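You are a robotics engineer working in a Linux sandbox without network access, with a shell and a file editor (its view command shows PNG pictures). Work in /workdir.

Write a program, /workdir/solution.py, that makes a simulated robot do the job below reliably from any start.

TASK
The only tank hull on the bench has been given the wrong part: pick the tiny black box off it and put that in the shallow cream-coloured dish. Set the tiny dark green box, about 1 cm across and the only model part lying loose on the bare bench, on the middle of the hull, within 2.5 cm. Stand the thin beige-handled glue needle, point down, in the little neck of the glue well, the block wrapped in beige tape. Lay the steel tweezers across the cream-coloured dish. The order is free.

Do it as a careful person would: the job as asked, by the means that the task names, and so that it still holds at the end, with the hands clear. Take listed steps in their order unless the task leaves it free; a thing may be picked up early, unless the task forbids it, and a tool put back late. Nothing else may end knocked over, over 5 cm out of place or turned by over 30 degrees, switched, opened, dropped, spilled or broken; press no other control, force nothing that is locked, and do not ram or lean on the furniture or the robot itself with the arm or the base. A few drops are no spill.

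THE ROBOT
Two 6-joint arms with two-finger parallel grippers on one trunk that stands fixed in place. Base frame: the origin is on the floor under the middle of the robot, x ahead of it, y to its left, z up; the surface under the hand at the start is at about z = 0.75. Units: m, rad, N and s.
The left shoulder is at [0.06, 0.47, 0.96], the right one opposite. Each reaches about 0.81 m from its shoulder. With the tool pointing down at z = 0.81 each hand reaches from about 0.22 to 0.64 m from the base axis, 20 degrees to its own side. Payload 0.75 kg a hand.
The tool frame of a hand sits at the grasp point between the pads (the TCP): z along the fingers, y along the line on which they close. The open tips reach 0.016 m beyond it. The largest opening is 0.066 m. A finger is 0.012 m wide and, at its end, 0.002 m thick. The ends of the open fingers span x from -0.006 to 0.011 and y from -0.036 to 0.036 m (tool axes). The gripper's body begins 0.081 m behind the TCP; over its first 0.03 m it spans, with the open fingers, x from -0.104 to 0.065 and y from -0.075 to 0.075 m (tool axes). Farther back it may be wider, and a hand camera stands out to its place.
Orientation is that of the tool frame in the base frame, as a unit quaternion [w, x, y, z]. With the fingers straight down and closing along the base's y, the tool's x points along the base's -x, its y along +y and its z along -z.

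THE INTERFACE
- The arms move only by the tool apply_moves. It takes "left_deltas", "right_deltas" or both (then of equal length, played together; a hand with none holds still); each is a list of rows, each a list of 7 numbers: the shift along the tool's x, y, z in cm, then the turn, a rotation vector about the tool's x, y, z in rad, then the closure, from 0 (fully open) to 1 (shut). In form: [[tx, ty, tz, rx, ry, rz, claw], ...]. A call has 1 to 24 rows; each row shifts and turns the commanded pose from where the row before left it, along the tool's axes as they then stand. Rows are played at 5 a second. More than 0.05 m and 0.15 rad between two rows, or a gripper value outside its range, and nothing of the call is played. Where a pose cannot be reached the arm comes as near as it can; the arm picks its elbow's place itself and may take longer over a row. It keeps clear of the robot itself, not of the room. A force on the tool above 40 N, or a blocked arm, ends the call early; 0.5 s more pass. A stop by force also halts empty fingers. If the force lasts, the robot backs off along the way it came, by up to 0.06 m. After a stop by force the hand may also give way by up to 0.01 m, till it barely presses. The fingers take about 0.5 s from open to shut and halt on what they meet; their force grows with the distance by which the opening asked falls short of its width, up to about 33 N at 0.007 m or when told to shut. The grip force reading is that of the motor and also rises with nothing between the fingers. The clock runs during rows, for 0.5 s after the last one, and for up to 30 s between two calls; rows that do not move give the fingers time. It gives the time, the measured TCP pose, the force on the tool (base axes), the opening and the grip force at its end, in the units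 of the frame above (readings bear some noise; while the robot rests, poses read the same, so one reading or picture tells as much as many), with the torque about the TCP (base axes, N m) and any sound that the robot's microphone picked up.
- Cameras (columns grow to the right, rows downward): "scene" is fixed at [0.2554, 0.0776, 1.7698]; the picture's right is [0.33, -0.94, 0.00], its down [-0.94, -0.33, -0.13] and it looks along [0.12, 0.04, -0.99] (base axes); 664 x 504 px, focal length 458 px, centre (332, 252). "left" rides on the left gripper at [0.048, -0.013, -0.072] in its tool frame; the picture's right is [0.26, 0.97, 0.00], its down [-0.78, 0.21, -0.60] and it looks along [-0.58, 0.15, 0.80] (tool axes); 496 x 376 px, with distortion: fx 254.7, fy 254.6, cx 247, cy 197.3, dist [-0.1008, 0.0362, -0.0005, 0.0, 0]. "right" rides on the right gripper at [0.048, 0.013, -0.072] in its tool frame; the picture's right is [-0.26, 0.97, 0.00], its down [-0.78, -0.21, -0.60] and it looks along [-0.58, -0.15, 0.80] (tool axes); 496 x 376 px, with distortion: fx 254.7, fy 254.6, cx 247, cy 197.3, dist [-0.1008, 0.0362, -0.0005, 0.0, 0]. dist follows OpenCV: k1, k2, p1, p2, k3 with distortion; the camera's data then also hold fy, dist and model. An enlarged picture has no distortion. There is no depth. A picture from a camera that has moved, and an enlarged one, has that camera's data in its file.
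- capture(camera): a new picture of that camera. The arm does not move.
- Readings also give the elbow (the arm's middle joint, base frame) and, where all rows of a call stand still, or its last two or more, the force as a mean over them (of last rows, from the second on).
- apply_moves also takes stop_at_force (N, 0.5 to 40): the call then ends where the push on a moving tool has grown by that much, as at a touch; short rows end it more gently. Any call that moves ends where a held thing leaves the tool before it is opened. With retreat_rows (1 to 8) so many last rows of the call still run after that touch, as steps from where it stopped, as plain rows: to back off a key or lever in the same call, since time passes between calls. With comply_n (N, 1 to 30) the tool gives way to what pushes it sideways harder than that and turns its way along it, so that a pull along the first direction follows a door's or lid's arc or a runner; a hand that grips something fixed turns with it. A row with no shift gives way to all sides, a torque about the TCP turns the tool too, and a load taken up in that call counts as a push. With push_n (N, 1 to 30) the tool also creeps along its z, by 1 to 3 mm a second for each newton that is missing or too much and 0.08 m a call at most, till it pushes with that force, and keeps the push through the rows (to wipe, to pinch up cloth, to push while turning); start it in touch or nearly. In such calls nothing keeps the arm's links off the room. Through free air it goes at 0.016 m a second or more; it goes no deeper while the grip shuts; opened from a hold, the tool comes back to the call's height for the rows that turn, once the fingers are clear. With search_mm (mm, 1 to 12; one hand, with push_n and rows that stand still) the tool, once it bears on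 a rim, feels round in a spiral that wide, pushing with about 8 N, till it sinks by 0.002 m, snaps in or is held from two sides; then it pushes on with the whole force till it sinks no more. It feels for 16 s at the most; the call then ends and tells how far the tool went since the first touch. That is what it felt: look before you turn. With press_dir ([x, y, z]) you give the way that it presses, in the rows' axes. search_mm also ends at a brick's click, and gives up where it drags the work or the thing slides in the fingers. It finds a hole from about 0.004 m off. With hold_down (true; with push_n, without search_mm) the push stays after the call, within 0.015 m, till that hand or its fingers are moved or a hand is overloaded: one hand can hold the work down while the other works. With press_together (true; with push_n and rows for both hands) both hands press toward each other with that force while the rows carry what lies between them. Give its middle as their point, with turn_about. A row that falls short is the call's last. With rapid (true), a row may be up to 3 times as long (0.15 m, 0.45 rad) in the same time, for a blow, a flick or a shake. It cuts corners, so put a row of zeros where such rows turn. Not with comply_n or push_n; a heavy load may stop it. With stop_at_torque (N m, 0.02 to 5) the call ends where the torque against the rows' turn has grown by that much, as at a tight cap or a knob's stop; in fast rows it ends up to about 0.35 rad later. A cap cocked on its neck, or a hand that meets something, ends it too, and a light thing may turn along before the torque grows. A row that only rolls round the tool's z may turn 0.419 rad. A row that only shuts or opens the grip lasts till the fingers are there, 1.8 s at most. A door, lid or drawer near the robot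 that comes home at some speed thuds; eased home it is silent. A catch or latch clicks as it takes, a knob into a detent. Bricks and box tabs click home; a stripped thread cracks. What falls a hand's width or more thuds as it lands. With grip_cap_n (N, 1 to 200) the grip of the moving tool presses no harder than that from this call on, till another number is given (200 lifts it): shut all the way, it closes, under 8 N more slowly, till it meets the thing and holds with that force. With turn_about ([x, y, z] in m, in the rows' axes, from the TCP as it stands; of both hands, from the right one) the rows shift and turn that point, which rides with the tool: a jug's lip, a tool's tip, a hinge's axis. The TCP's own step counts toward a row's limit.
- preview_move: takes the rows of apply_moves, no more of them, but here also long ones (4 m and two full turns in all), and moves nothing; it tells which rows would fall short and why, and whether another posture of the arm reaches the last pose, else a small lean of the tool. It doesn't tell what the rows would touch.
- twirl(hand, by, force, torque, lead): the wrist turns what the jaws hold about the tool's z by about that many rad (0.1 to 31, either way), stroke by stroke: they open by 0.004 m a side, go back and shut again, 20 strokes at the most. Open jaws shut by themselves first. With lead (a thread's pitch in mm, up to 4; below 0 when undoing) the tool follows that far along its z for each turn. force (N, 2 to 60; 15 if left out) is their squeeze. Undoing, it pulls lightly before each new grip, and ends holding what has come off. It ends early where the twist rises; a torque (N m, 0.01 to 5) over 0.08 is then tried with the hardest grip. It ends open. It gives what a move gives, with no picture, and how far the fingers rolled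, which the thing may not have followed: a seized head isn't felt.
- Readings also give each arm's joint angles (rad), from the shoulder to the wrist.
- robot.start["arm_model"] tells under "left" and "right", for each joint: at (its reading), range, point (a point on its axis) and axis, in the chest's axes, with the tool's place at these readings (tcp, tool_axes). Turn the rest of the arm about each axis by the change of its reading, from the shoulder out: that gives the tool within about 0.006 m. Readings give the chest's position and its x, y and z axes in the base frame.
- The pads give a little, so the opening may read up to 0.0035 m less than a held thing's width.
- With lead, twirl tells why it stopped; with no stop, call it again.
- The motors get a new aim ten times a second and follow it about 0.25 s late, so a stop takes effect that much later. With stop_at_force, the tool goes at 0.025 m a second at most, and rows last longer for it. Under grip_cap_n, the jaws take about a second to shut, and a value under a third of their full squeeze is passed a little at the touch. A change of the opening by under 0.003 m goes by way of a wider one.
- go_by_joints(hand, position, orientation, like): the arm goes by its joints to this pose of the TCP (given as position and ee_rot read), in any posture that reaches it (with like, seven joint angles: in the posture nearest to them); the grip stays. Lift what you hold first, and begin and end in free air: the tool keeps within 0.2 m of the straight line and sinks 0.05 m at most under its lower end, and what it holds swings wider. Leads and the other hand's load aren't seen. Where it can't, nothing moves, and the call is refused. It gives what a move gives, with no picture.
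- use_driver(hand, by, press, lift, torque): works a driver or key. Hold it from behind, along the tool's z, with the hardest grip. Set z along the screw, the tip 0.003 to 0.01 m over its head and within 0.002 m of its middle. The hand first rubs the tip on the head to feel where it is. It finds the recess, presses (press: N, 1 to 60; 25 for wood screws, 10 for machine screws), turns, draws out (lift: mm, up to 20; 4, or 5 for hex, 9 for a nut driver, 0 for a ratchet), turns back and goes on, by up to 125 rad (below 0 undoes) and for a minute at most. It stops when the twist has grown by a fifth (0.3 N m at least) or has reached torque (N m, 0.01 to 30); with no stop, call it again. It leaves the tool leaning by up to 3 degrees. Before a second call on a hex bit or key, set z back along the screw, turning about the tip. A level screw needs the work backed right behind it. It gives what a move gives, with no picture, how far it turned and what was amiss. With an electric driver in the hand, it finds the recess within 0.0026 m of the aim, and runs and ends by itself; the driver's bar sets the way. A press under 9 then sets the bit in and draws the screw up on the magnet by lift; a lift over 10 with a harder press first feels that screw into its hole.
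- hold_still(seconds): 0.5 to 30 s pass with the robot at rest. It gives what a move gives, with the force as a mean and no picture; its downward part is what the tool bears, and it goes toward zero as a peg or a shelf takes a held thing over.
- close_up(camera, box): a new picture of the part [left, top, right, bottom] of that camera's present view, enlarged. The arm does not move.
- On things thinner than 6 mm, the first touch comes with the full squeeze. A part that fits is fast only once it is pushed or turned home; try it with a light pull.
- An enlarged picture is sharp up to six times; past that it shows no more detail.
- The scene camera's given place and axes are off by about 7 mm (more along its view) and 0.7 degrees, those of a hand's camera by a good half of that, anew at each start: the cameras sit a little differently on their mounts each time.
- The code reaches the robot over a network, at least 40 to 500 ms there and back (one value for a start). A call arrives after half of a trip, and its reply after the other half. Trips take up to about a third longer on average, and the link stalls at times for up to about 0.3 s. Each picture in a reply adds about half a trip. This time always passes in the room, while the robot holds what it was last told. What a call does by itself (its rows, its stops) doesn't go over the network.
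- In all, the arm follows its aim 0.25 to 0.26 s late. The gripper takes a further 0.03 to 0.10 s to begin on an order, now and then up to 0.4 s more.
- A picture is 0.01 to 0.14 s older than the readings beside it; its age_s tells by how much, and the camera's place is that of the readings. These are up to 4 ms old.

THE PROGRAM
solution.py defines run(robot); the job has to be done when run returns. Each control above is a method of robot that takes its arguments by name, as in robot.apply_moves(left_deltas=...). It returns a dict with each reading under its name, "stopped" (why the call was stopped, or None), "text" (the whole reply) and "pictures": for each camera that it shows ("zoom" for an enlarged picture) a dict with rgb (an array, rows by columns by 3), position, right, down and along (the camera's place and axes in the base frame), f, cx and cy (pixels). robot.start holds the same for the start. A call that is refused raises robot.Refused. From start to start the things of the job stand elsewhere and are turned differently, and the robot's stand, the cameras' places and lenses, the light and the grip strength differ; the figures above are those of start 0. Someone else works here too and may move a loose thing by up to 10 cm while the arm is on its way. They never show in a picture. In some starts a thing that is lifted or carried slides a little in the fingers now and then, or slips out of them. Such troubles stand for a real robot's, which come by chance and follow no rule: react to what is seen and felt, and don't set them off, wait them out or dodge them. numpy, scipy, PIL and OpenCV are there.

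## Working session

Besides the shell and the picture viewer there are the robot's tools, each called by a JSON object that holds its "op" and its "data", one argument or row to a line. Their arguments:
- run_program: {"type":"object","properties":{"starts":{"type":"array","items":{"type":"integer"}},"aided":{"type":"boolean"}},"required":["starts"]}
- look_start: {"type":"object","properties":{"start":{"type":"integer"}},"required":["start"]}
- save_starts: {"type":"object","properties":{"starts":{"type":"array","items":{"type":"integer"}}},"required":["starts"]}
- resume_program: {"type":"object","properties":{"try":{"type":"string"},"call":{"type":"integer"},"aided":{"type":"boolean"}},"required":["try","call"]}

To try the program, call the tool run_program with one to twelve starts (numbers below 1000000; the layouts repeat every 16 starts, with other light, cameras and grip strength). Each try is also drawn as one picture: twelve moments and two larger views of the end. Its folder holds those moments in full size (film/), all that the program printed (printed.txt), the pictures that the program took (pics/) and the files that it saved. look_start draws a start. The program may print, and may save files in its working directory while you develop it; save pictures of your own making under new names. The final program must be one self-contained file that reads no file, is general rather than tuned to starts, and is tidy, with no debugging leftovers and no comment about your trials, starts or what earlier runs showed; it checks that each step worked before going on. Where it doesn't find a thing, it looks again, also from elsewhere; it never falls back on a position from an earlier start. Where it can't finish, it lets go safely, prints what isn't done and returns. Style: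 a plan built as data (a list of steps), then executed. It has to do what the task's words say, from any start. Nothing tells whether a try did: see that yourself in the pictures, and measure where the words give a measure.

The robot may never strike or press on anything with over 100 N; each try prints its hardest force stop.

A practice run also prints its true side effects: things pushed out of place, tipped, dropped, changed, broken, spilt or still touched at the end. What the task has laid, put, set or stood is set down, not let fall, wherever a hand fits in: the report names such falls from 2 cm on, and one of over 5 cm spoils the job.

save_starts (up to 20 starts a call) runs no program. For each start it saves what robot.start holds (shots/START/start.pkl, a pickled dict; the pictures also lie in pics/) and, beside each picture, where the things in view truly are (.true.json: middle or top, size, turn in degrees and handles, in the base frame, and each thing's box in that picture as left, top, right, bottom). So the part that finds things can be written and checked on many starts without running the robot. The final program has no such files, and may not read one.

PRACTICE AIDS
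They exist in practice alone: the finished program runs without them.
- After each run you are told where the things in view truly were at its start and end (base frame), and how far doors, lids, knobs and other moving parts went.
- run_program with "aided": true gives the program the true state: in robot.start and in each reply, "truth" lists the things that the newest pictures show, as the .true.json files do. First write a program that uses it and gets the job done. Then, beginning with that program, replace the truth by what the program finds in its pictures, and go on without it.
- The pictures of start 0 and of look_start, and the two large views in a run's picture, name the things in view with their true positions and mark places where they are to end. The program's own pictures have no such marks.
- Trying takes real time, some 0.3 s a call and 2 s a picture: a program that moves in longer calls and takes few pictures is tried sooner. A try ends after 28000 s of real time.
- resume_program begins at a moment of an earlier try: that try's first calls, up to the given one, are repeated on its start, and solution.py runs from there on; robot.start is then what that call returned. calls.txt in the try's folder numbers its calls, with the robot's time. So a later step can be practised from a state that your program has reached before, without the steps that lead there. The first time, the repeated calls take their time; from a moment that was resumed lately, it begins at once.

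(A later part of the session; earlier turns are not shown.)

View /workdir/v/dishes.png

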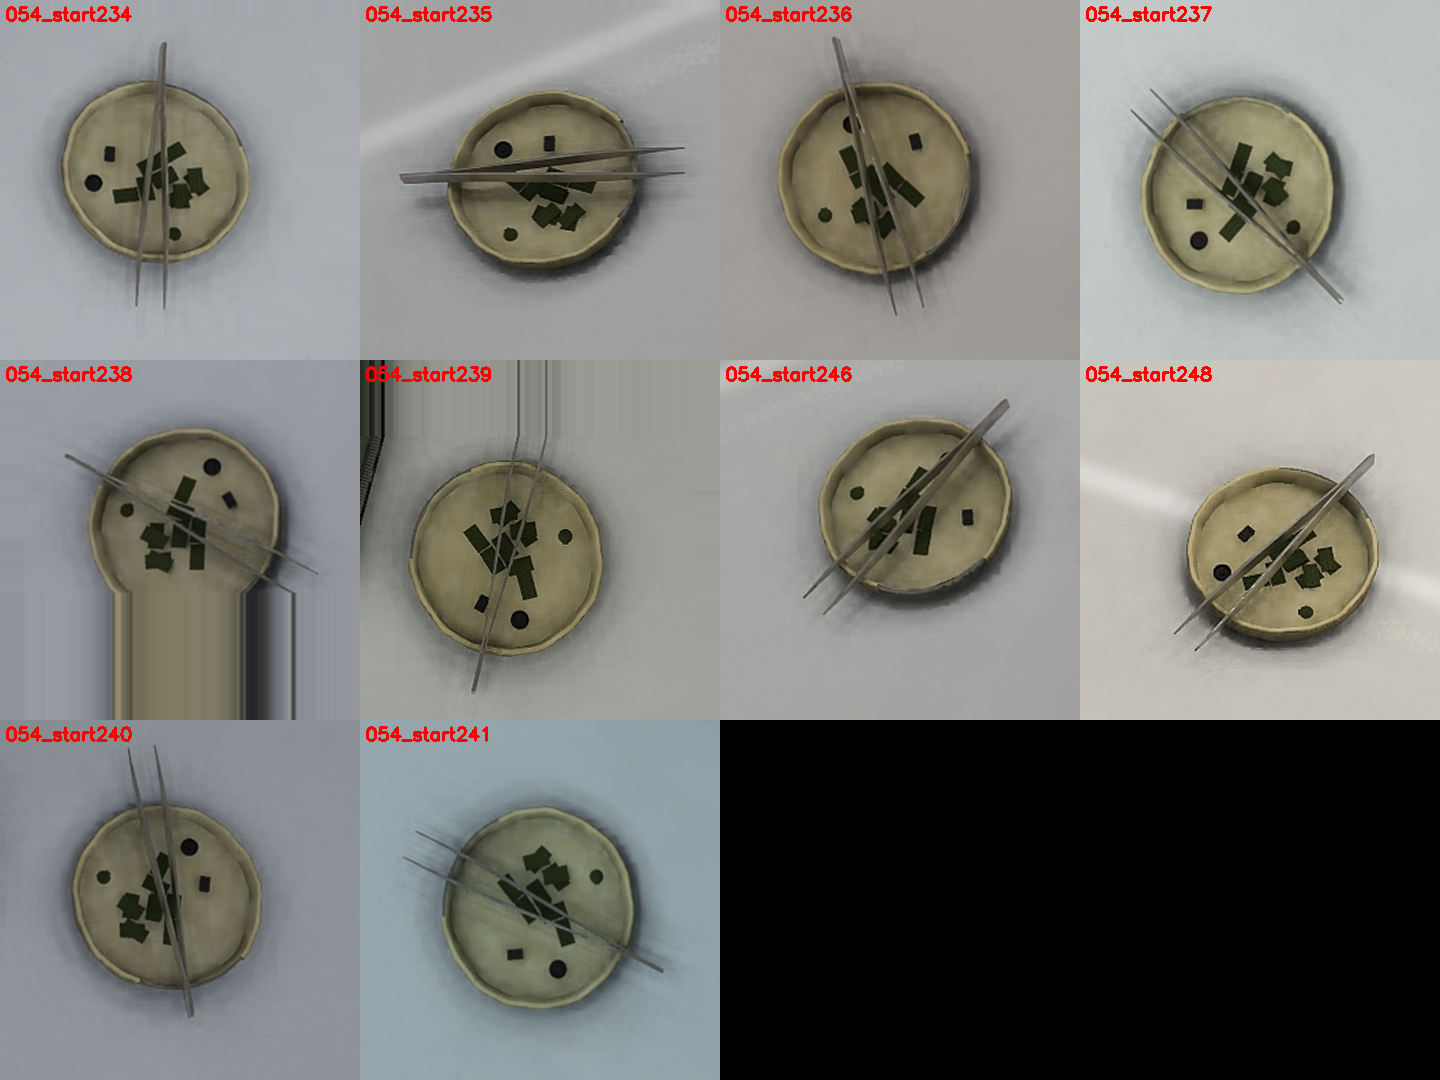

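View /workdir/runs/054_start241/film.png

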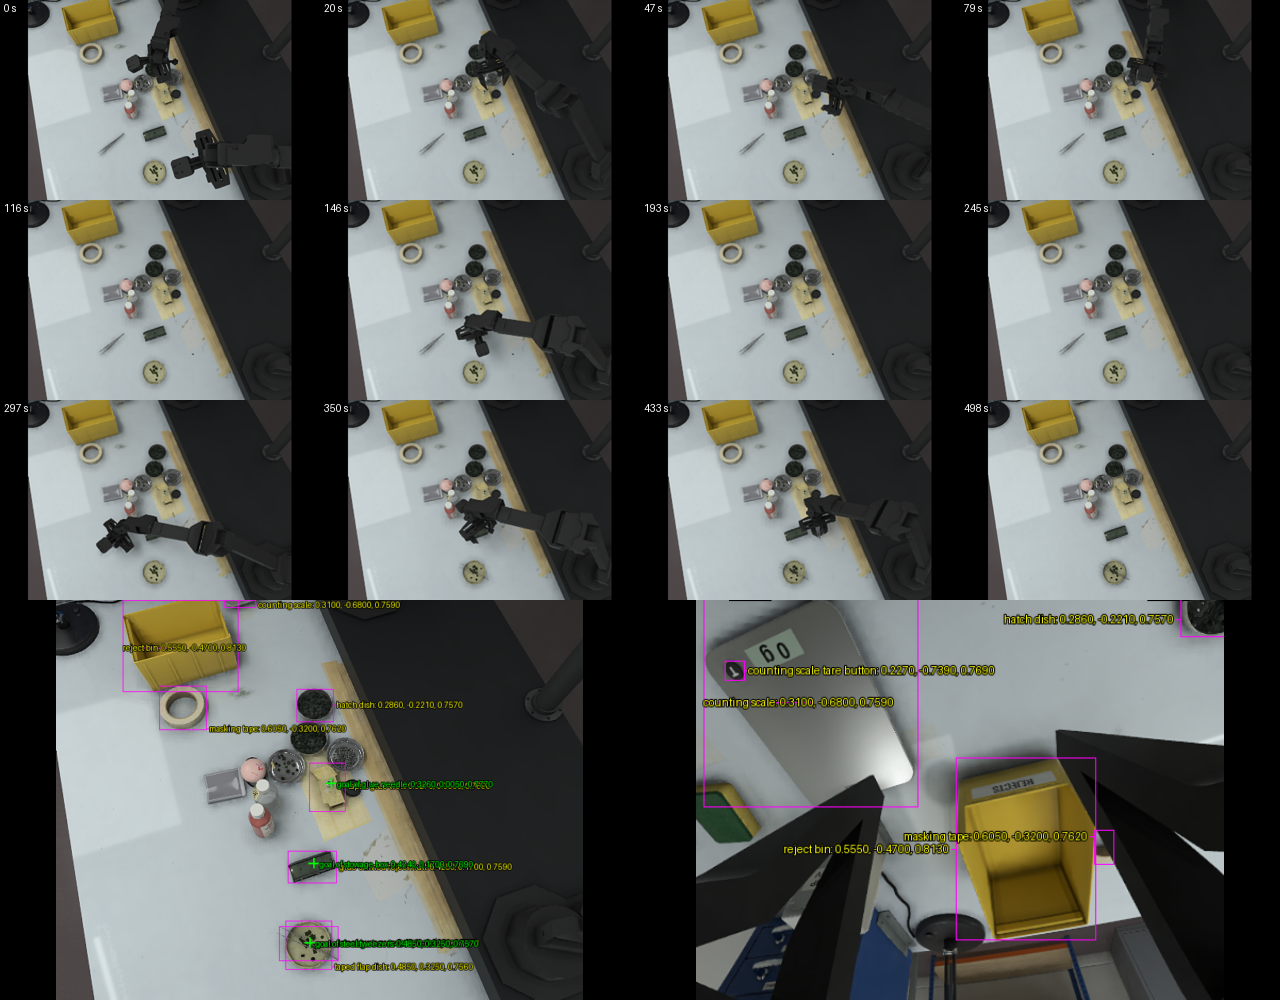

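```bash
cd /workdir && head -c 600 runs/054_start241/calls.txt; echo; echo ...; sed -n 205,262p runs/054_start241/calls.txt | cut -c1-190
```

```text
1 4.8 s apply_moves
2 8.4 s apply_moves
3 8.5 s capture
4 8.6 s close_up
5 8.7 s close_up
6 8.8 s close_up
7 8.9 s close_up
8 9.0 s close_up
9 9.1 s close_up
10 9.2 s close_up
11 9.3 s close_up
12 9.4 s close_up
13 14.5 s apply_moves
14 14.6 s capture
15 16.6 s apply_moves
16 16.6 s capture
17 20.2 s apply_moves
18 20.2 s capture
19 23.1 s apply_moves
20 23.1 s capture
21 25.4 s apply_moves
22 25.4 s capture
23 28.3 s apply_moves
24 28.3 s capture
25 33.8 s apply_moves
26 36.6 s apply_moves
27 36.6 s capture
28 39.5 s apply_moves
29 39.5 s capture
30 43.6 s apply_moves
31 43.7 s capture
32 47.
...
205 360.7 s apply_moves
206 361.7 s apply_moves
207 363.7 s apply_moves
208 365.2 s apply_moves
209 366.4 s apply_moves
210 368.0 s apply_moves
211 369.0 s apply_moves
212 371.0 s apply_moves
213 372.4 s apply_moves
214 373.3 s apply_moves
215 374.7 s apply_moves
216 376.2 s apply_moves
217 377.3 s apply_moves
218 378.5 s apply_moves
219 380.1 s apply_moves
220 385.6 s apply_moves
221 387.4 s apply_moves
222 387.4 s capture
223 387.5 s close_up
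224 387.6 s close_up
225 387.8 s close_up
226 387.8 s close_up
227 387.9 s close_up
228 388.1 s close_up
229 388.2 s close_up
230 388.3 s close_up
231 388.4 s close_up
232 404.6 s apply_moves
233 410.2 s apply_moves
234 411.4 s apply_moves
235 411.5 s capture
236 411.6 s close_up
237 416.0 s apply_moves
238 417.4 s apply_moves
239 419.0 s apply_moves
240 420.6 s apply_moves
241 421.6 s apply_moves
242 422.5 s apply_moves
243 423.5 s apply_moves
244 425.5 s apply_moves
245 427.1 s apply_moves
246 428.6 s apply_moves
247 430.0 s apply_moves
248 431.6 s apply_moves
249 432.5 s apply_moves
250 433.7 s apply_moves
251 435.4 s apply_moves
252 436.4 s apply_moves
253 437.7 s apply_moves
254 438.9 s apply_moves
255 440.9 s apply_moves
256 443.5 s apply_moves
257 445.7 s apply_moves
258 447.0 s go_by_joints
259 449.1 s apply_moves
260 451.8 s apply_moves
261 456.4 s apply_moves
262 456.4 s capture
```

{"op": "run_program", "data": {
  "starts": [242,243,244,245,247,249,250,251,252,253,264,258]
}}

```text
start 242: the program ran to its end; ended at 425 s after 236 calls; force stops 0; side effects: none; picture: runs/055_start242/film.png
truly, at the start (base frame, m): glue needle middle [0.32, 0.136, 0.752], turned 0.0 degrees; taped glue well middle [0.366, 0.051, 0.769], turned 82.0 degrees; stowage box middle [0.43, 0.17, 0.765], turned -90.0 degrees; dish flaps top [0.397, 0.263, 0.751], turned -86.0 degrees; stowage box middle [0.32, 0.236, 0.751], turned 133.0 degrees; glue-stained reject hull middle [0.43, 0.17, 0.759], turned 0.0 degrees; steel tweezers middle [0.58, 0.132, 0.754], turned 153.0 degrees; taped flap dish middle [0.397, 0.263, 0.756], turned -86.0 degrees; lid middle [0.474, -0.002, 0.868], turned 70.0 degrees; lid middle [0.5, 0.05, 0.878], turned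 -134.0 degrees; glue bottle middle [0.474, -0.002, 0.811], turned 70.0 degrees; hatch cover middle [0.383, -0.066, 0.752], turned -90.0 degrees; hatch cover middle [0.395, -0.06, 0.752], turned -50.0 degrees; hatch cover middle [0.387, -0.082, 0.755], turned 110.0 degrees; hatch cover middle [0.404, -0.069, 0.755], turned -20.0 degrees; wheel dish middle [0.407, -0.079, 0.757], turned -90.0 degrees
truly, at the end (base frame, m): glue needle middle [0.369, 0.043, 0.788], turned 20.0 degrees; taped glue well middle [0.366, 0.051, 0.769], turned 82.0 degrees; dish flaps top [0.4, 0.263, 0.751], turned -86.0 degrees; stowage box middle [0.435, 0.169, 0.765], turned -90.0 degrees; glue-stained reject hull middle [0.436, 0.168, 0.759], turned 0.0 degrees; steel tweezers middle [0.397, 0.264, 0.767], turned -180.0 degrees; taped flap dish middle [0.4, 0.263, 0.756], turned -86.0 degrees; counting scale middle [0.31, -0.68, 0.759], turned -87.0 degrees; reject bin middle [0.555, -0.47, 0.813], turned -90.0 degrees; counting scale tare button middle [0.227, -0.739, 0.769], slid to -0.0 (shut 0.0, open 0.002); hatch dish middle [0.286, -0.221, 0.757], turned -90.0 degrees; masking tape middle [0.605, -0.32, 0.762], turned -90.0 degrees; plate dish middle [0.33, -0.134, 0.757], turned -90.0 degrees
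truly, parts that move: dial turns from 0 (shut) to 355 (open) degrees: 0 at the start, 0 to 0 on the way, 0 at the end; tweezer arm turns from 0 (shut) to 6 (open) degrees: -0 at the start, -0 to 6.1 on the way, -0 at the end; counting scale tare button slides from 0 (shut) to 2 (open) mm: -0 at the start, -0 to -0 on the way, -0 at the end
Done: put the black box in the dish
Done: set the green box on the middle of the hull
Done: lay the tweezers across the dish
Done: stand the needle in the glue well

start 243: the program ran to its end; ended at 426 s after 252 calls; force stops 0; side effects: none; picture: runs/055_start243/film.png
truly, at the start (base frame, m): glue needle middle [0.32, 0.136, 0.752], turned 0.0 degrees; taped glue well middle [0.327, 0.0, 0.769], turned -90.0 degrees; stowage box middle [0.43, 0.17, 0.765], turned -90.0 degrees; dish flaps top [0.412, 0.349, 0.751], turned -116.0 degrees; glue-stained reject hull middle [0.43, 0.17, 0.759], turned 0.0 degrees; steel tweezers middle [0.636, 0.139, 0.754], turned 144.0 degrees; taped flap dish middle [0.412, 0.349, 0.756], turned -116.0 degrees; lid middle [0.474, -0.002, 0.868], turned 70.0 degrees; lid middle [0.5, 0.05, 0.878], turned -134.0 degrees; glue bottle middle [0.474, -0.002, 0.811], turned 70.0 degrees; glue remover bottle middle [0.5, 0.05, 0.816], turned -134.0 degrees; black dipping cap middle [0.274, 0.023, 0.754], turned -90.0 degrees; hatch cover middle [0.383, -0.066, 0.752], turned -90.0 degrees; hatch cover middle [0.395, -0.06, 0.752], turned -50.0 degrees; hatch cover middle [0.404, -0.069, 0.755], turned -20.0 degrees; hatch cover middle [0.387, -0.082, 0.755], turned 110.0 degrees
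truly, at the end (base frame, m): glue needle middle [0.329, 0.002, 0.788], turned 41.0 degrees; taped glue well middle [0.327, 0.0, 0.769], turned -90.0 degrees; dish flaps top [0.411, 0.346, 0.751], turned -116.0 degrees; stowage box middle [0.423, 0.171, 0.765], turned 91.0 degrees; glue-stained reject hull middle [0.426, 0.17, 0.759], turned 0.0 degrees; steel tweezers middle [0.414, 0.35, 0.767], turned 105.0 degrees; taped flap dish middle [0.411, 0.346, 0.756], turned -116.0 degrees; counting scale middle [0.31, -0.68, 0.759], turned -87.0 degrees; counting scale tare button middle [0.227, -0.739, 0.769], slid to -0.0 (shut 0.0, open 0.002); reject bin middle [0.555, -0.47, 0.813], turned -90.0 degrees; hatch dish middle [0.286, -0.221, 0.757], turned -90.0 degrees; masking tape middle [0.605, -0.32, 0.762], turned -90.0 degrees; dial middle [0.59, 0.71, 0.798], turned to 0.0 degrees (shut 0.0, open 355.0)
truly, parts that move: dial turns from 0 (shut) to 355 (open) degrees: 0 at the start, 0 to 0 on the way, 0 at the end; tweezer arm turns from 0 (shut) to 6 (open) degrees: -0 at the start, -0 to 6.1 on the way, -0 at the end; counting scale tare button slides from 0 (shut) to 2 (open) mm: -0 at the start, -0 to -0 on the way, -0 at the end
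Done: put the black box in the dish
Done: set the green box on the middle of the hull
Done: lay the tweezers across the dish
Done: stand the needle in the glue well

start 244: the program ran to its end; ended at 495 s after 252 calls; force stops 0; side effects: none; picture: runs/055_start244/film.png
truly, at the start (base frame, m): glue needle middle [0.32, 0.136, 0.752], turned 0.0 degrees; taped glue well middle [0.327, 0.0, 0.769], turned -90.0 degrees; stowage box middle [0.43, 0.17, 0.765], turned -90.0 degrees; dish flaps top [0.553, 0.357, 0.751], turned -124.0 degrees; glue-stained reject hull middle [0.43, 0.17, 0.759], turned 0.0 degrees; steel tweezers middle [0.656, 0.238, 0.754], turned -97.0 degrees; taped flap dish middle [0.553, 0.357, 0.756], turned -124.0 degrees; lid middle [0.474, -0.002, 0.868], turned 70.0 degrees; black dipping cap middle [0.274, 0.023, 0.754], turned -90.0 degrees; hook dish middle [0.261, -0.063, 0.757], turned -90.0 degrees; lid middle [0.5, 0.05, 0.878], turned -134.0 degrees; hatch cover middle [0.383, -0.066, 0.752], turned -90.0 degrees; glue bottle middle [0.474, -0.002, 0.811], turned 70.0 degrees; hatch cover middle [0.387, -0.093, 0.752], turned 30.0 degrees; hatch cover middle [0.396, -0.092, 0.755], turned -80.0 degrees; wheel dish middle [0.407, -0.079, 0.757], turned -90.0 degrees
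truly, at the end (base frame, m): glue needle middle [0.321, 0.005, 0.788], turned 6.0 degrees; taped glue well middle [0.327, 0.0, 0.769], turned -90.0 degrees; stowage box middle [0.531, 0.361, 0.753], turned 165.0 degrees; dish flaps top [0.553, 0.359, 0.751], turned -124.0 degrees; stowage box middle [0.437, 0.17, 0.765], turned 89.0 degrees; glue-stained reject hull middle [0.433, 0.169, 0.759], turned 0.0 degrees; steel tweezers middle [0.549, 0.357, 0.766], turned -45.0 degrees; taped flap dish middle [0.553, 0.359, 0.756], turned -124.0 degrees; counting scale middle [0.31, -0.68, 0.759], turned -87.0 degrees; reject bin middle [0.555, -0.47, 0.813], turned -90.0 degrees; counting scale tare button middle [0.227, -0.739, 0.769], slid to -0.0 (shut 0.0, open 0.002); hatch dish middle [0.286, -0.221, 0.757], turned -90.0 degrees; masking tape middle [0.605, -0.32, 0.762], turned -90.0 degrees; dial middle [0.59, 0.71, 0.798], turned to 0.0 degrees (shut 0.0, open 355.0)
truly, parts that move: dial turns from 0 (shut) to 355 (open) degrees: 0 at the start, 0 to 0 on the way, 0 at the end; tweezer arm turns from 0 (shut) to 6 (open) degrees: -0 at the start, -0 to 6.1 on the way, -0 at the end; counting scale tare button slides from 0 (shut) to 2 (open) mm: -0 at the start, -0 to -0 on the way, -0 at the end
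Done: put the black box in the dish
Done: set the green box on the middle of the hull
Done: lay the tweezers across the dish
Done: stand the needle in the glue well

start 245: the program ran to its end; ended at 465 s after 245 calls; force stops 0; side effects: none; picture: runs/055_start245/film.png
truly, at the start (base frame, m): glue needle middle [0.32, 0.136, 0.752], turned 0.0 degrees; taped glue well middle [0.327, 0.0, 0.769], turned -90.0 degrees; stowage box middle [0.43, 0.17, 0.765], turned -90.0 degrees; dish flaps top [0.557, 0.276, 0.751], turned 151.0 degrees; stowage box middle [0.288, 0.228, 0.751], turned 104.0 degrees; glue-stained reject hull middle [0.43, 0.17, 0.759], turned 0.0 degrees; steel tweezers middle [0.443, 0.113, 0.754], turned 175.0 degrees; taped flap dish middle [0.557, 0.276, 0.756], turned 151.0 degrees; lid middle [0.474, -0.002, 0.868], turned 70.0 degrees; lid middle [0.5, 0.05, 0.878], turned -134.0 degrees; glue bottle middle [0.474, -0.002, 0.811], turned 70.0 degrees; glue remover bottle middle [0.5, 0.05, 0.816], turned -134.0 degrees; black dipping cap middle [0.274, 0.023, 0.754], turned -90.0 degrees; hatch cover middle [0.395, -0.06, 0.752], turned -50.0 degrees; hatch cover middle [0.383, -0.066, 0.752], turned -90.0 degrees; hatch cover middle [0.404, -0.069, 0.755], turned -20.0 degrees
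truly, at the end (base frame, m): glue needle middle [0.328, 0.001, 0.788], turned 47.0 degrees; taped glue well middle [0.327, 0.0, 0.769], turned -90.0 degrees; dish flaps top [0.557, 0.274, 0.751], turned 152.0 degrees; stowage box middle [0.425, 0.168, 0.765], turned 91.0 degrees; glue-stained reject hull middle [0.427, 0.171, 0.759], turned 0.0 degrees; steel tweezers middle [0.553, 0.27, 0.767], turned -104.0 degrees; taped flap dish middle [0.557, 0.274, 0.756], turned 152.0 degrees; counting scale middle [0.31, -0.68, 0.759], turned -87.0 degrees; reject bin middle [0.555, -0.47, 0.813], turned -90.0 degrees; counting scale tare button middle [0.227, -0.739, 0.769], slid to -0.0 (shut 0.0, open 0.002); hatch dish middle [0.286, -0.221, 0.757], turned -90.0 degrees; masking tape middle [0.605, -0.32, 0.762], turned -90.0 degrees
truly, parts that move: tweezer arm turns from 0 (shut) to 6 (open) degrees: -0 at the start, -0 to 6.1 on the way, -0 at the end; dial turns from 0 (shut) to 355 (open) degrees: 0 at the start, 0 to 0 on the way, 0 at the end; counting scale tare button slides from 0 (shut) to 2 (open) mm: -0 at the start, -0 to -0 on the way, -0 at the end
Done: put the black box in the dish
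Done: set the green box on the middle of the hull
Done: lay the tweezers across the dish
Done: stand the needle in the glue well

start 247: the program ran to its end; ended at 489 s after 280 calls; force stops 0; side effects: none; picture: runs/055_start247/film.png
truly, at the start (base frame, m): glue needle middle [0.32, 0.136, 0.752], turned 0.0 degrees; taped glue well middle [0.327, 0.0, 0.769], turned -90.0 degrees; stowage box middle [0.43, 0.17, 0.765], turned -90.0 degrees; dish flaps top [0.623, 0.279, 0.751], turned -75.0 degrees; stowage box middle [0.352, 0.291, 0.751], turned -105.0 degrees; glue-stained reject hull middle [0.43, 0.17, 0.759], turned 0.0 degrees; steel tweezers middle [0.647, 0.142, 0.754], turned 149.0 degrees; taped flap dish middle [0.623, 0.279, 0.756], turned -75.0 degrees; lid middle [0.474, -0.002, 0.868], turned 70.0 degrees; lid middle [0.5, 0.05, 0.878], turned -134.0 degrees; glue bottle middle [0.474, -0.002, 0.811], turned 70.0 degrees; hatch cover middle [0.383, -0.066, 0.752], turned -90.0 degrees; hatch cover middle [0.395, -0.06, 0.752], turned -50.0 degrees; glue remover bottle middle [0.5, 0.05, 0.816], turned -134.0 degrees; hatch cover middle [0.404, -0.069, 0.755], turned -20.0 degrees; hatch cover middle [0.387, -0.082, 0.755], turned 110.0 degrees
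truly, at the end (base frame, m): glue needle middle [0.323, 0.002, 0.788], turned 17.0 degrees; taped glue well middle [0.327, 0.0, 0.769], turned -90.0 degrees; dish flaps top [0.622, 0.279, 0.751], turned -75.0 degrees; stowage box middle [0.436, 0.17, 0.765], turned 90.0 degrees; glue-stained reject hull middle [0.436, 0.169, 0.759], turned 0.0 degrees; steel tweezers middle [0.62, 0.285, 0.767], turned 150.0 degrees; taped flap dish middle [0.622, 0.279, 0.756], turned -75.0 degrees; counting scale middle [0.31, -0.68, 0.759], turned -87.0 degrees; counting scale tare button middle [0.227, -0.739, 0.769], slid to -0.0 (shut 0.0, open 0.002); reject bin middle [0.555, -0.47, 0.813], turned -90.0 degrees; hatch dish middle [0.286, -0.221, 0.757], turned -90.0 degrees; masking tape middle [0.605, -0.32, 0.762], turned -90.0 degrees
truly, parts that move: dial turns from 0 (shut) to 355 (open) degrees: 0 at the start, 0 to 0 on the way, 0 at the end; tweezer arm turns from 0 (shut) to 6 (open) degrees: -0 at the start, -0 to 6.1 on the way, -0 at the end; counting scale tare button slides from 0 (shut) to 2 (open) mm: -0 at the start, -0 to -0 on the way, -0 at the end
Done: put the black box in the dish
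Done: set the green box on the middle of the hull
Done: lay the tweezers across the dish
Done: stand the needle in the glue well

start 249: the program ran to its end; ended at 626 s after 379 calls; force stops 1, the hardest at 40 N; side effects: none; picture: runs/055_start249/film.png
truly, at the start (base frame, m): glue needle middle [0.32, 0.136, 0.752], turned 0.0 degrees; taped glue well middle [0.356, 0.043, 0.769], turned 4.0 degrees; stowage box middle [0.43, 0.17, 0.765], turned -90.0 degrees; dish flaps top [0.475, 0.369, 0.751], turned -158.0 degrees; glue-stained reject hull middle [0.43, 0.17, 0.759], turned 0.0 degrees; steel tweezers middle [0.641, 0.094, 0.754], turned 14.0 degrees; taped flap dish middle [0.475, 0.369, 0.756], turned -158.0 degrees; lid middle [0.474, -0.002, 0.868], turned 70.0 degrees; lid middle [0.5, 0.05, 0.878], turned -134.0 degrees; glue bottle middle [0.474, -0.002, 0.811], turned 70.0 degrees; hatch cover middle [0.383, -0.066, 0.752], turned -90.0 degrees; hatch cover middle [0.395, -0.06, 0.752], turned -50.0 degrees; hatch cover middle [0.387, -0.082, 0.755], turned 110.0 degrees; hatch cover middle [0.404, -0.069, 0.755], turned -20.0 degrees; glue remover bottle middle [0.5, 0.05, 0.816], turned -134.0 degrees; wheel dish middle [0.407, -0.079, 0.757], turned -90.0 degrees
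truly, at the end (base frame, m): glue needle middle [0.349, 0.038, 0.788], turned 100.0 degrees; taped glue well middle [0.356, 0.043, 0.769], turned 4.0 degrees; stowage box middle [0.449, 0.372, 0.753], turned 166.0 degrees; dish flaps top [0.476, 0.369, 0.751], turned -158.0 degrees; stowage box middle [0.437, 0.169, 0.765], turned -89.0 degrees; glue-stained reject hull middle [0.437, 0.167, 0.759], turned 0.0 degrees; steel tweezers middle [0.479, 0.366, 0.767], turned 16.0 degrees; taped flap dish middle [0.476, 0.369, 0.756], turned -158.0 degrees; counting scale middle [0.31, -0.68, 0.759], turned -87.0 degrees; reject bin middle [0.555, -0.47, 0.813], turned -90.0 degrees; counting scale tare button middle [0.227, -0.739, 0.769], slid to -0.0 (shut 0.0, open 0.002); hatch dish middle [0.286, -0.221, 0.757], turned -90.0 degrees; masking tape middle [0.605, -0.32, 0.762], turned -90.0 degrees
truly, parts that move: dial turns from 0 (shut) to 355 (open) degrees: 0 at the start, 0 to 0 on the way, 0 at the end; tweezer arm turns from 0 (shut) to 6 (open) degrees: -0 at the start, -0 to 6.1 on the way, -0 at the end; drying fan vanes turns from 0 (shut) to 180 (open) degrees: 0 at the start, 0 to 0 on the way, 0 at the end; counting scale tare button slides from 0 (shut) to 2 (open) mm: -0 at the start, -0 to -0 on the way, -0 at the end
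Trouble: the tweezers lay awkwardly; now for a new grip
Trouble: the left arm was stopped: stopped in row 1 (left hand): the force on the tool passed its limit at 40 N (the readings are from after the stop); the commanded pose is now the measured one
Done: put the black box in the dish
Done: set the green box on the middle of the hull
Done: lay the tweezers across the dish
Done: stand the needle in the glue well

start 250: the program ran to its end; ended at 513 s after 317 calls; force stops 0; side effects: none; picture: runs/055_start250/film.png
truly, at the start (base frame, m): glue needle middle [0.32, 0.136, 0.752], turned 0.0 degrees; taped glue well middle [0.327, 0.0, 0.769], turned -90.0 degrees; stowage box middle [0.43, 0.17, 0.765], turned -90.0 degrees; dish flaps top [0.443, 0.328, 0.751], turned -104.0 degrees; stowage box middle [0.296, 0.323, 0.751], turned 108.0 degrees; glue-stained reject hull middle [0.43, 0.17, 0.759], turned 0.0 degrees; steel tweezers middle [0.646, 0.214, 0.754], turned -144.0 degrees; taped flap dish middle [0.443, 0.328, 0.756], turned -104.0 degrees; lid middle [0.474, -0.002, 0.868], turned 70.0 degrees; lid middle [0.5, 0.05, 0.878], turned -134.0 degrees; glue bottle middle [0.474, -0.002, 0.811], turned 70.0 degrees; glue remover bottle middle [0.5, 0.05, 0.816], turned -134.0 degrees; black dipping cap middle [0.274, 0.023, 0.754], turned -90.0 degrees; hatch cover middle [0.383, -0.066, 0.752], turned -90.0 degrees; hatch cover middle [0.395, -0.06, 0.752], turned -50.0 degrees; hatch cover middle [0.404, -0.069, 0.755], turned -20.0 degrees
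truly, at the end (base frame, m): glue needle middle [0.327, 0.0, 0.788], turned 21.0 degrees; taped glue well middle [0.327, 0.0, 0.769], turned -90.0 degrees; dish flaps top [0.444, 0.327, 0.751], turned -104.0 degrees; stowage box middle [0.43, 0.171, 0.765], turned -89.0 degrees; glue-stained reject hull middle [0.431, 0.17, 0.759], turned 0.0 degrees; steel tweezers middle [0.442, 0.324, 0.766], turned -15.0 degrees; taped flap dish middle [0.444, 0.327, 0.756], turned -104.0 degrees; counting scale middle [0.31, -0.68, 0.759], turned -87.0 degrees; counting scale tare button middle [0.227, -0.739, 0.769], slid to -0.0 (shut 0.0, open 0.002); reject bin middle [0.555, -0.47, 0.813], turned -90.0 degrees; hatch dish middle [0.286, -0.221, 0.757], turned -90.0 degrees; masking tape middle [0.605, -0.32, 0.762], turned -90.0 degrees
truly, parts that move: tweezer arm turns from 0 (shut) to 6 (open) degrees: -0 at the start, -0 to 6.1 on the way, -0 at the end; drying fan vanes turns from 0 (shut) to 180 (open) degrees: 0 at the start, 0 to 0 on the way, 0 at the end; counting scale tare button slides from 0 (shut) to 2 (open) mm: -0 at the start, -0 to -0 on the way, -0 at the end
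Trouble: the fingers do not hold the tweezers
Done: put the black box in the dish
Done: set the green box on the middle of the hull
Done: lay the tweezers across the dish
Done: stand the needle in the glue well

start 251: the program ran to its end; ended at 573 s after 324 calls; force stops 0; side effects: none; picture: runs/055_start251/film.png
truly, at the start (base frame, m): glue needle middle [0.32, 0.136, 0.752], turned 0.0 degrees; taped glue well middle [0.327, 0.0, 0.769], turned -90.0 degrees; stowage box middle [0.43, 0.17, 0.765], turned -90.0 degrees; dish flaps top [0.58, 0.332, 0.751], turned 19.0 degrees; stowage box middle [0.36, 0.241, 0.751], turned -142.0 degrees; glue-stained reject hull middle [0.43, 0.17, 0.759], turned 0.0 degrees; steel tweezers middle [0.574, 0.136, 0.754], turned 84.0 degrees; taped flap dish middle [0.58, 0.332, 0.756], turned 19.0 degrees; lid middle [0.474, -0.002, 0.868], turned 70.0 degrees; lid middle [0.5, 0.05, 0.878], turned -134.0 degrees; hook dish middle [0.261, -0.062, 0.757], turned -90.0 degrees; black dipping cap middle [0.274, 0.023, 0.754], turned -90.0 degrees; glue bottle middle [0.474, -0.002, 0.811], turned 70.0 degrees; plate dish middle [0.33, -0.133, 0.757], turned -90.0 degrees; wheel dish middle [0.407, -0.079, 0.757], turned -90.0 degrees; mud flap middle [0.558, 0.325, 0.754], turned -61.0 degrees
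truly, at the end (base frame, m): glue needle middle [0.328, 0.001, 0.788], turned 93.0 degrees; taped glue well middle [0.327, 0.0, 0.769], turned -90.0 degrees; dish flaps top [0.58, 0.332, 0.751], turned 18.0 degrees; stowage box middle [0.437, 0.169, 0.765], turned -90.0 degrees; glue-stained reject hull middle [0.44, 0.169, 0.759], turned 0.0 degrees; steel tweezers middle [0.577, 0.33, 0.767], turned -105.0 degrees; taped flap dish middle [0.58, 0.332, 0.756], turned 18.0 degrees; counting scale middle [0.31, -0.68, 0.759], turned -87.0 degrees; counting scale tare button middle [0.227, -0.739, 0.769], slid to -0.0 (shut 0.0, open 0.002); reject bin middle [0.555, -0.47, 0.813], turned -90.0 degrees; hatch dish middle [0.286, -0.22, 0.757], turned -90.0 degrees; work lamp plug middle [0.553, -0.74, 0.86], turned 90.0 degrees; masking tape middle [0.605, -0.32, 0.762], turned -90.0 degrees
truly, parts that move: counting scale tare button slides from 0 (shut) to 2 (open) mm: -0 at the start, -0 to -0 on the way, -0 at the end; tweezer arm turns from 0 (shut) to 6 (open) degrees: -0 at the start, -0 to 6.1 on the way, -0 at the end; dial turns from 0 (shut) to 355 (open) degrees: 0 at the start, 0 to 0 on the way, 0 at the end
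Trouble: the left arm was stopped: stopped in row 9 (left hand): the held thing left the tool; the commanded pose is now the measured one
Done: put the black box in the dish
Done: set the green box on the middle of the hull
Done: lay the tweezers across the dish
Done: stand the needle in the glue well

start 252: the program ran to its end; ended at 448 s after 237 calls; force stops 0; side effects: none; picture: runs/055_start252/film.png
truly, at the start (base frame, m): glue needle middle [0.32, 0.186, 0.752], turned 0.0 degrees; taped glue well middle [0.327, 0.05, 0.769], turned -90.0 degrees; stowage box middle [0.43, 0.22, 0.765], turned -90.0 degrees; dish flaps top [0.501, 0.368, 0.751], turned -19.0 degrees; stowage box middle [0.432, 0.321, 0.751], turned 0.0 degrees; glue-stained reject hull middle [0.43, 0.22, 0.759], turned 0.0 degrees; steel tweezers middle [0.419, 0.171, 0.754], turned -4.0 degrees; taped flap dish middle [0.501, 0.368, 0.756], turned -19.0 degrees; lid middle [0.474, 0.048, 0.868], turned 70.0 degrees; lid middle [0.5, 0.1, 0.878], turned -134.0 degrees; glue bottle middle [0.474, 0.048, 0.811], turned 70.0 degrees; hatch cover middle [0.383, -0.016, 0.752], turned -90.0 degrees; hatch cover middle [0.387, -0.032, 0.755], turned 110.0 degrees; hatch cover middle [0.395, -0.01, 0.752], turned -50.0 degrees; hatch cover middle [0.404, -0.019, 0.755], turned -20.0 degrees; hatch cover middle [0.396, -0.041, 0.755], turned -80.0 degrees
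truly, at the end (base frame, m): glue needle middle [0.33, 0.054, 0.788], turned 67.0 degrees; taped glue well middle [0.327, 0.05, 0.769], turned -90.0 degrees; stowage box middle [0.52, 0.35, 0.753], turned 165.0 degrees; dish flaps top [0.502, 0.368, 0.751], turned -19.0 degrees; stowage box middle [0.435, 0.222, 0.765], turned 90.0 degrees; glue-stained reject hull middle [0.435, 0.22, 0.759], turned 0.0 degrees; steel tweezers middle [0.503, 0.371, 0.766], turned 165.0 degrees; taped flap dish middle [0.502, 0.368, 0.756], turned -19.0 degrees; counting scale middle [0.31, -0.63, 0.759], turned -87.0 degrees; counting scale tare button middle [0.227, -0.689, 0.769], slid to -0.0 (shut 0.0, open 0.002); reject bin middle [0.555, -0.42, 0.813], turned -90.0 degrees; hatch dish middle [0.286, -0.17, 0.757], turned -90.0 degrees; sponge middle [0.39, -0.86, 0.766]
truly, parts that move: dial turns from 0 (shut) to 355 (open) degrees: 0 at the start, 0 to 0 on the way, 0 at the end; tweezer arm turns from 0 (shut) to 6 (open) degrees: -0 at the start, -0 to 6.1 on the way, -0 at the end; counting scale tare button slides from 0 (shut) to 2 (open) mm: -0 at the start, -0 to -0 on the way, -0 at the end
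Done: put the black box in the dish
Done: set the green box on the middle of the hull
Done: lay the tweezers across the dish
Done: stand the needle in the glue well

start 253: the program ran to its end; ended at 492 s after 280 calls; force stops 0; side effects: none; picture: runs/055_start253/film.png
truly, at the start (base frame, m): glue needle middle [0.32, 0.136, 0.752], turned 0.0 degrees; taped glue well middle [0.327, 0.0, 0.769], turned -90.0 degrees; stowage box middle [0.43, 0.17, 0.765], turned -90.0 degrees; dish flaps top [0.475, 0.38, 0.751], turned 21.0 degrees; stowage box middle [0.408, 0.292, 0.751], turned 131.0 degrees; glue-stained reject hull middle [0.43, 0.17, 0.759], turned 0.0 degrees; steel tweezers middle [0.631, 0.09, 0.754], turned -39.0 degrees; taped flap dish middle [0.475, 0.38, 0.756], turned 21.0 degrees; lid middle [0.474, -0.002, 0.868], turned 70.0 degrees; lid middle [0.5, 0.05, 0.878], turned -134.0 degrees; glue bottle middle [0.474, -0.002, 0.811], turned 70.0 degrees; glue remover bottle middle [0.5, 0.05, 0.816], turned -134.0 degrees; hatch cover middle [0.383, -0.066, 0.752], turned -90.0 degrees; hatch cover middle [0.395, -0.06, 0.752], turned -50.0 degrees; hatch cover middle [0.404, -0.069, 0.755], turned -20.0 degrees; hatch cover middle [0.387, -0.082, 0.755], turned 110.0 degrees
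truly, at the end (base frame, m): glue needle middle [0.323, 0.002, 0.788], turned 22.0 degrees; taped glue well middle [0.327, 0.0, 0.769], turned -90.0 degrees; dish flaps top [0.473, 0.377, 0.751], turned 21.0 degrees; stowage box middle [0.437, 0.166, 0.765], turned -91.0 degrees; glue-stained reject hull middle [0.44, 0.168, 0.759], turned 0.0 degrees; steel tweezers middle [0.473, 0.372, 0.766], turned 16.0 degrees; taped flap dish middle [0.473, 0.377, 0.756], turned 21.0 degrees; counting scale middle [0.31, -0.68, 0.759], turned -87.0 degrees; reject bin middle [0.555, -0.47, 0.813], turned -90.0 degrees; counting scale tare button middle [0.227, -0.739, 0.769], slid to -0.0 (shut 0.0, open 0.002); hatch dish middle [0.286, -0.22, 0.757], turned -90.0 degrees; dial middle [0.59, 0.71, 0.798], turned to 0.0 degrees (shut 0.0, open 355.0)
truly, parts that move: dial turns from 0 (shut) to 355 (open) degrees: 0 at the start, 0 to 0 on the way, 0 at the end; tweezer arm turns from 0 (shut) to 6 (open) degrees: -0 at the start, -0 to 6.1 on the way, -0 at the end; counting scale tare button slides from 0 (shut) to 2 (open) mm: -0 at the start, -0 to -0 on the way, -0 at the end
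Done: put the black box in the dish
Done: set the green box on the middle of the hull
Done: lay the tweezers across the dish
Done: stand the needle in the glue well

start 264: the program ran to its end; ended at 563 s after 306 calls; force stops 0; side effects: none; picture: runs/055_start264/film.png
truly, at the start (base frame, m): glue needle middle [0.32, 0.136, 0.752], turned 0.0 degrees; taped glue well middle [0.327, 0.0, 0.769], turned -90.0 degrees; stowage box middle [0.43, 0.17, 0.765], turned -90.0 degrees; dish flaps top [0.634, 0.259, 0.751], turned 117.0 degrees; stowage box middle [0.286, 0.234, 0.751], turned -168.0 degrees; glue-stained reject hull middle [0.43, 0.17, 0.759], turned 0.0 degrees; steel tweezers middle [0.646, 0.118, 0.754], turned -125.0 degrees; taped flap dish middle [0.634, 0.259, 0.756], turned 117.0 degrees; lid middle [0.474, -0.002, 0.868], turned 70.0 degrees; lid middle [0.5, 0.05, 0.878], turned -134.0 degrees; glue bottle middle [0.474, -0.002, 0.811], turned 70.0 degrees; hatch cover middle [0.383, -0.066, 0.752], turned -90.0 degrees; hatch cover middle [0.395, -0.06, 0.752], turned -50.0 degrees; hatch cover middle [0.404, -0.069, 0.755], turned -20.0 degrees; hatch cover middle [0.387, -0.082, 0.755], turned 110.0 degrees; glue remover bottle middle [0.5, 0.05, 0.816], turned -134.0 degrees
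truly, at the end (base frame, m): glue needle middle [0.321, 0.005, 0.788], turned 46.0 degrees; taped glue well middle [0.327, 0.0, 0.769], turned -90.0 degrees; dish flaps top [0.634, 0.258, 0.751], turned 117.0 degrees; stowage box middle [0.437, 0.171, 0.765], turned 87.0 degrees; glue-stained reject hull middle [0.437, 0.168, 0.759], turned 0.0 degrees; steel tweezers middle [0.63, 0.259, 0.767], turned -150.0 degrees; taped flap dish middle [0.634, 0.258, 0.756], turned 117.0 degrees; counting scale middle [0.31, -0.68, 0.759], turned -87.0 degrees; reject bin middle [0.555, -0.47, 0.813], turned -90.0 degrees; counting scale tare button middle [0.227, -0.739, 0.769], slid to -0.0 (shut 0.0, open 0.002); hatch dish middle [0.286, -0.221, 0.757], turned -90.0 degrees; masking tape middle [0.605, -0.32, 0.762], turned -90.0 degrees; dial middle [0.59, 0.71, 0.798], turned to 0.0 degrees (shut 0.0, open 355.0)
truly, parts that move: dial turns from 0 (shut) to 355 (open) degrees: 0 at the start, 0 to 0 on the way, 0 at the end; tweezer arm turns from 0 (shut) to 6 (open) degrees: -0 at the start, -0 to 6.1 on the way, -0 at the end; drying fan vanes turns from 0 (shut) to 180 (open) degrees: 0 at the start, 0 to 0 on the way, 0 at the end; counting scale tare button slides from 0 (shut) to 2 (open) mm: -0 at the start, -0 to -0 on the way, -0 at the end
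Trouble: the tweezers lay awkwardly; now for a new grip
Done: put the black box in the dish
Done: set the green box on the middle of the hull
Done: lay the tweezers across the dish
Done: stand the needle in the glue well

start 258: the program ran to its end; ended at 474 s after 241 calls; force stops 0; side effects: none; picture: runs/055_start258/film.png
truly, at the start (base frame, m): glue needle middle [0.32, 0.136, 0.752], turned 0.0 degrees; taped glue well middle [0.366, 0.051, 0.769], turned 82.0 degrees; stowage box middle [0.43, 0.17, 0.765], turned -90.0 degrees; dish flaps top [0.397, 0.263, 0.751], turned -86.0 degrees; glue-stained reject hull middle [0.43, 0.17, 0.759], turned 0.0 degrees; steel tweezers middle [0.58, 0.132, 0.754], turned 153.0 degrees; taped flap dish middle [0.397, 0.263, 0.756], turned -86.0 degrees; lid middle [0.474, -0.002, 0.868], turned 70.0 degrees; lid middle [0.5, 0.05, 0.878], turned -134.0 degrees; glue bottle middle [0.474, -0.002, 0.811], turned 70.0 degrees; glue remover bottle middle [0.5, 0.05, 0.816], turned -134.0 degrees; hatch cover middle [0.395, -0.06, 0.752], turned -50.0 degrees; hatch cover middle [0.383, -0.066, 0.752], turned -90.0 degrees; black dipping cap middle [0.274, 0.023, 0.754], turned -90.0 degrees; hatch cover middle [0.404, -0.069, 0.755], turned -20.0 degrees; hatch cover middle [0.387, -0.082, 0.755], turned 110.0 degrees
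truly, at the end (base frame, m): glue needle middle [0.363, 0.05, 0.788], turned 21.0 degrees; taped glue well middle [0.366, 0.051, 0.769], turned 82.0 degrees; dish flaps top [0.401, 0.264, 0.751], turned -86.0 degrees; stowage box middle [0.433, 0.169, 0.765], turned 90.0 degrees; glue-stained reject hull middle [0.432, 0.169, 0.759], turned 0.0 degrees; steel tweezers middle [0.402, 0.272, 0.767], turned 120.0 degrees; taped flap dish middle [0.401, 0.264, 0.756], turned -86.0 degrees; counting scale middle [0.31, -0.68, 0.759], turned -87.0 degrees; reject bin middle [0.555, -0.47, 0.813], turned -90.0 degrees; counting scale tare button middle [0.227, -0.739, 0.769], slid to -0.0 (shut 0.0, open 0.002); hatch dish middle [0.286, -0.221, 0.757], turned -90.0 degrees; masking tape middle [0.605, -0.32, 0.762], turned -90.0 degrees; plate dish middle [0.33, -0.134, 0.757], turned -90.0 degrees
truly, parts that move: tweezer arm turns from 0 (shut) to 6 (open) degrees: -0 at the start, -0 to 6.1 on the way, -0 at the end; counting scale tare button slides from 0 (shut) to 2 (open) mm: -0 at the start, -0 to -0 on the way, -0 at the end
Done: put the black box in the dish
Done: set the green box on the middle of the hull
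Done: lay the tweezers across the dish
Done: stand the needle in the glue well
```

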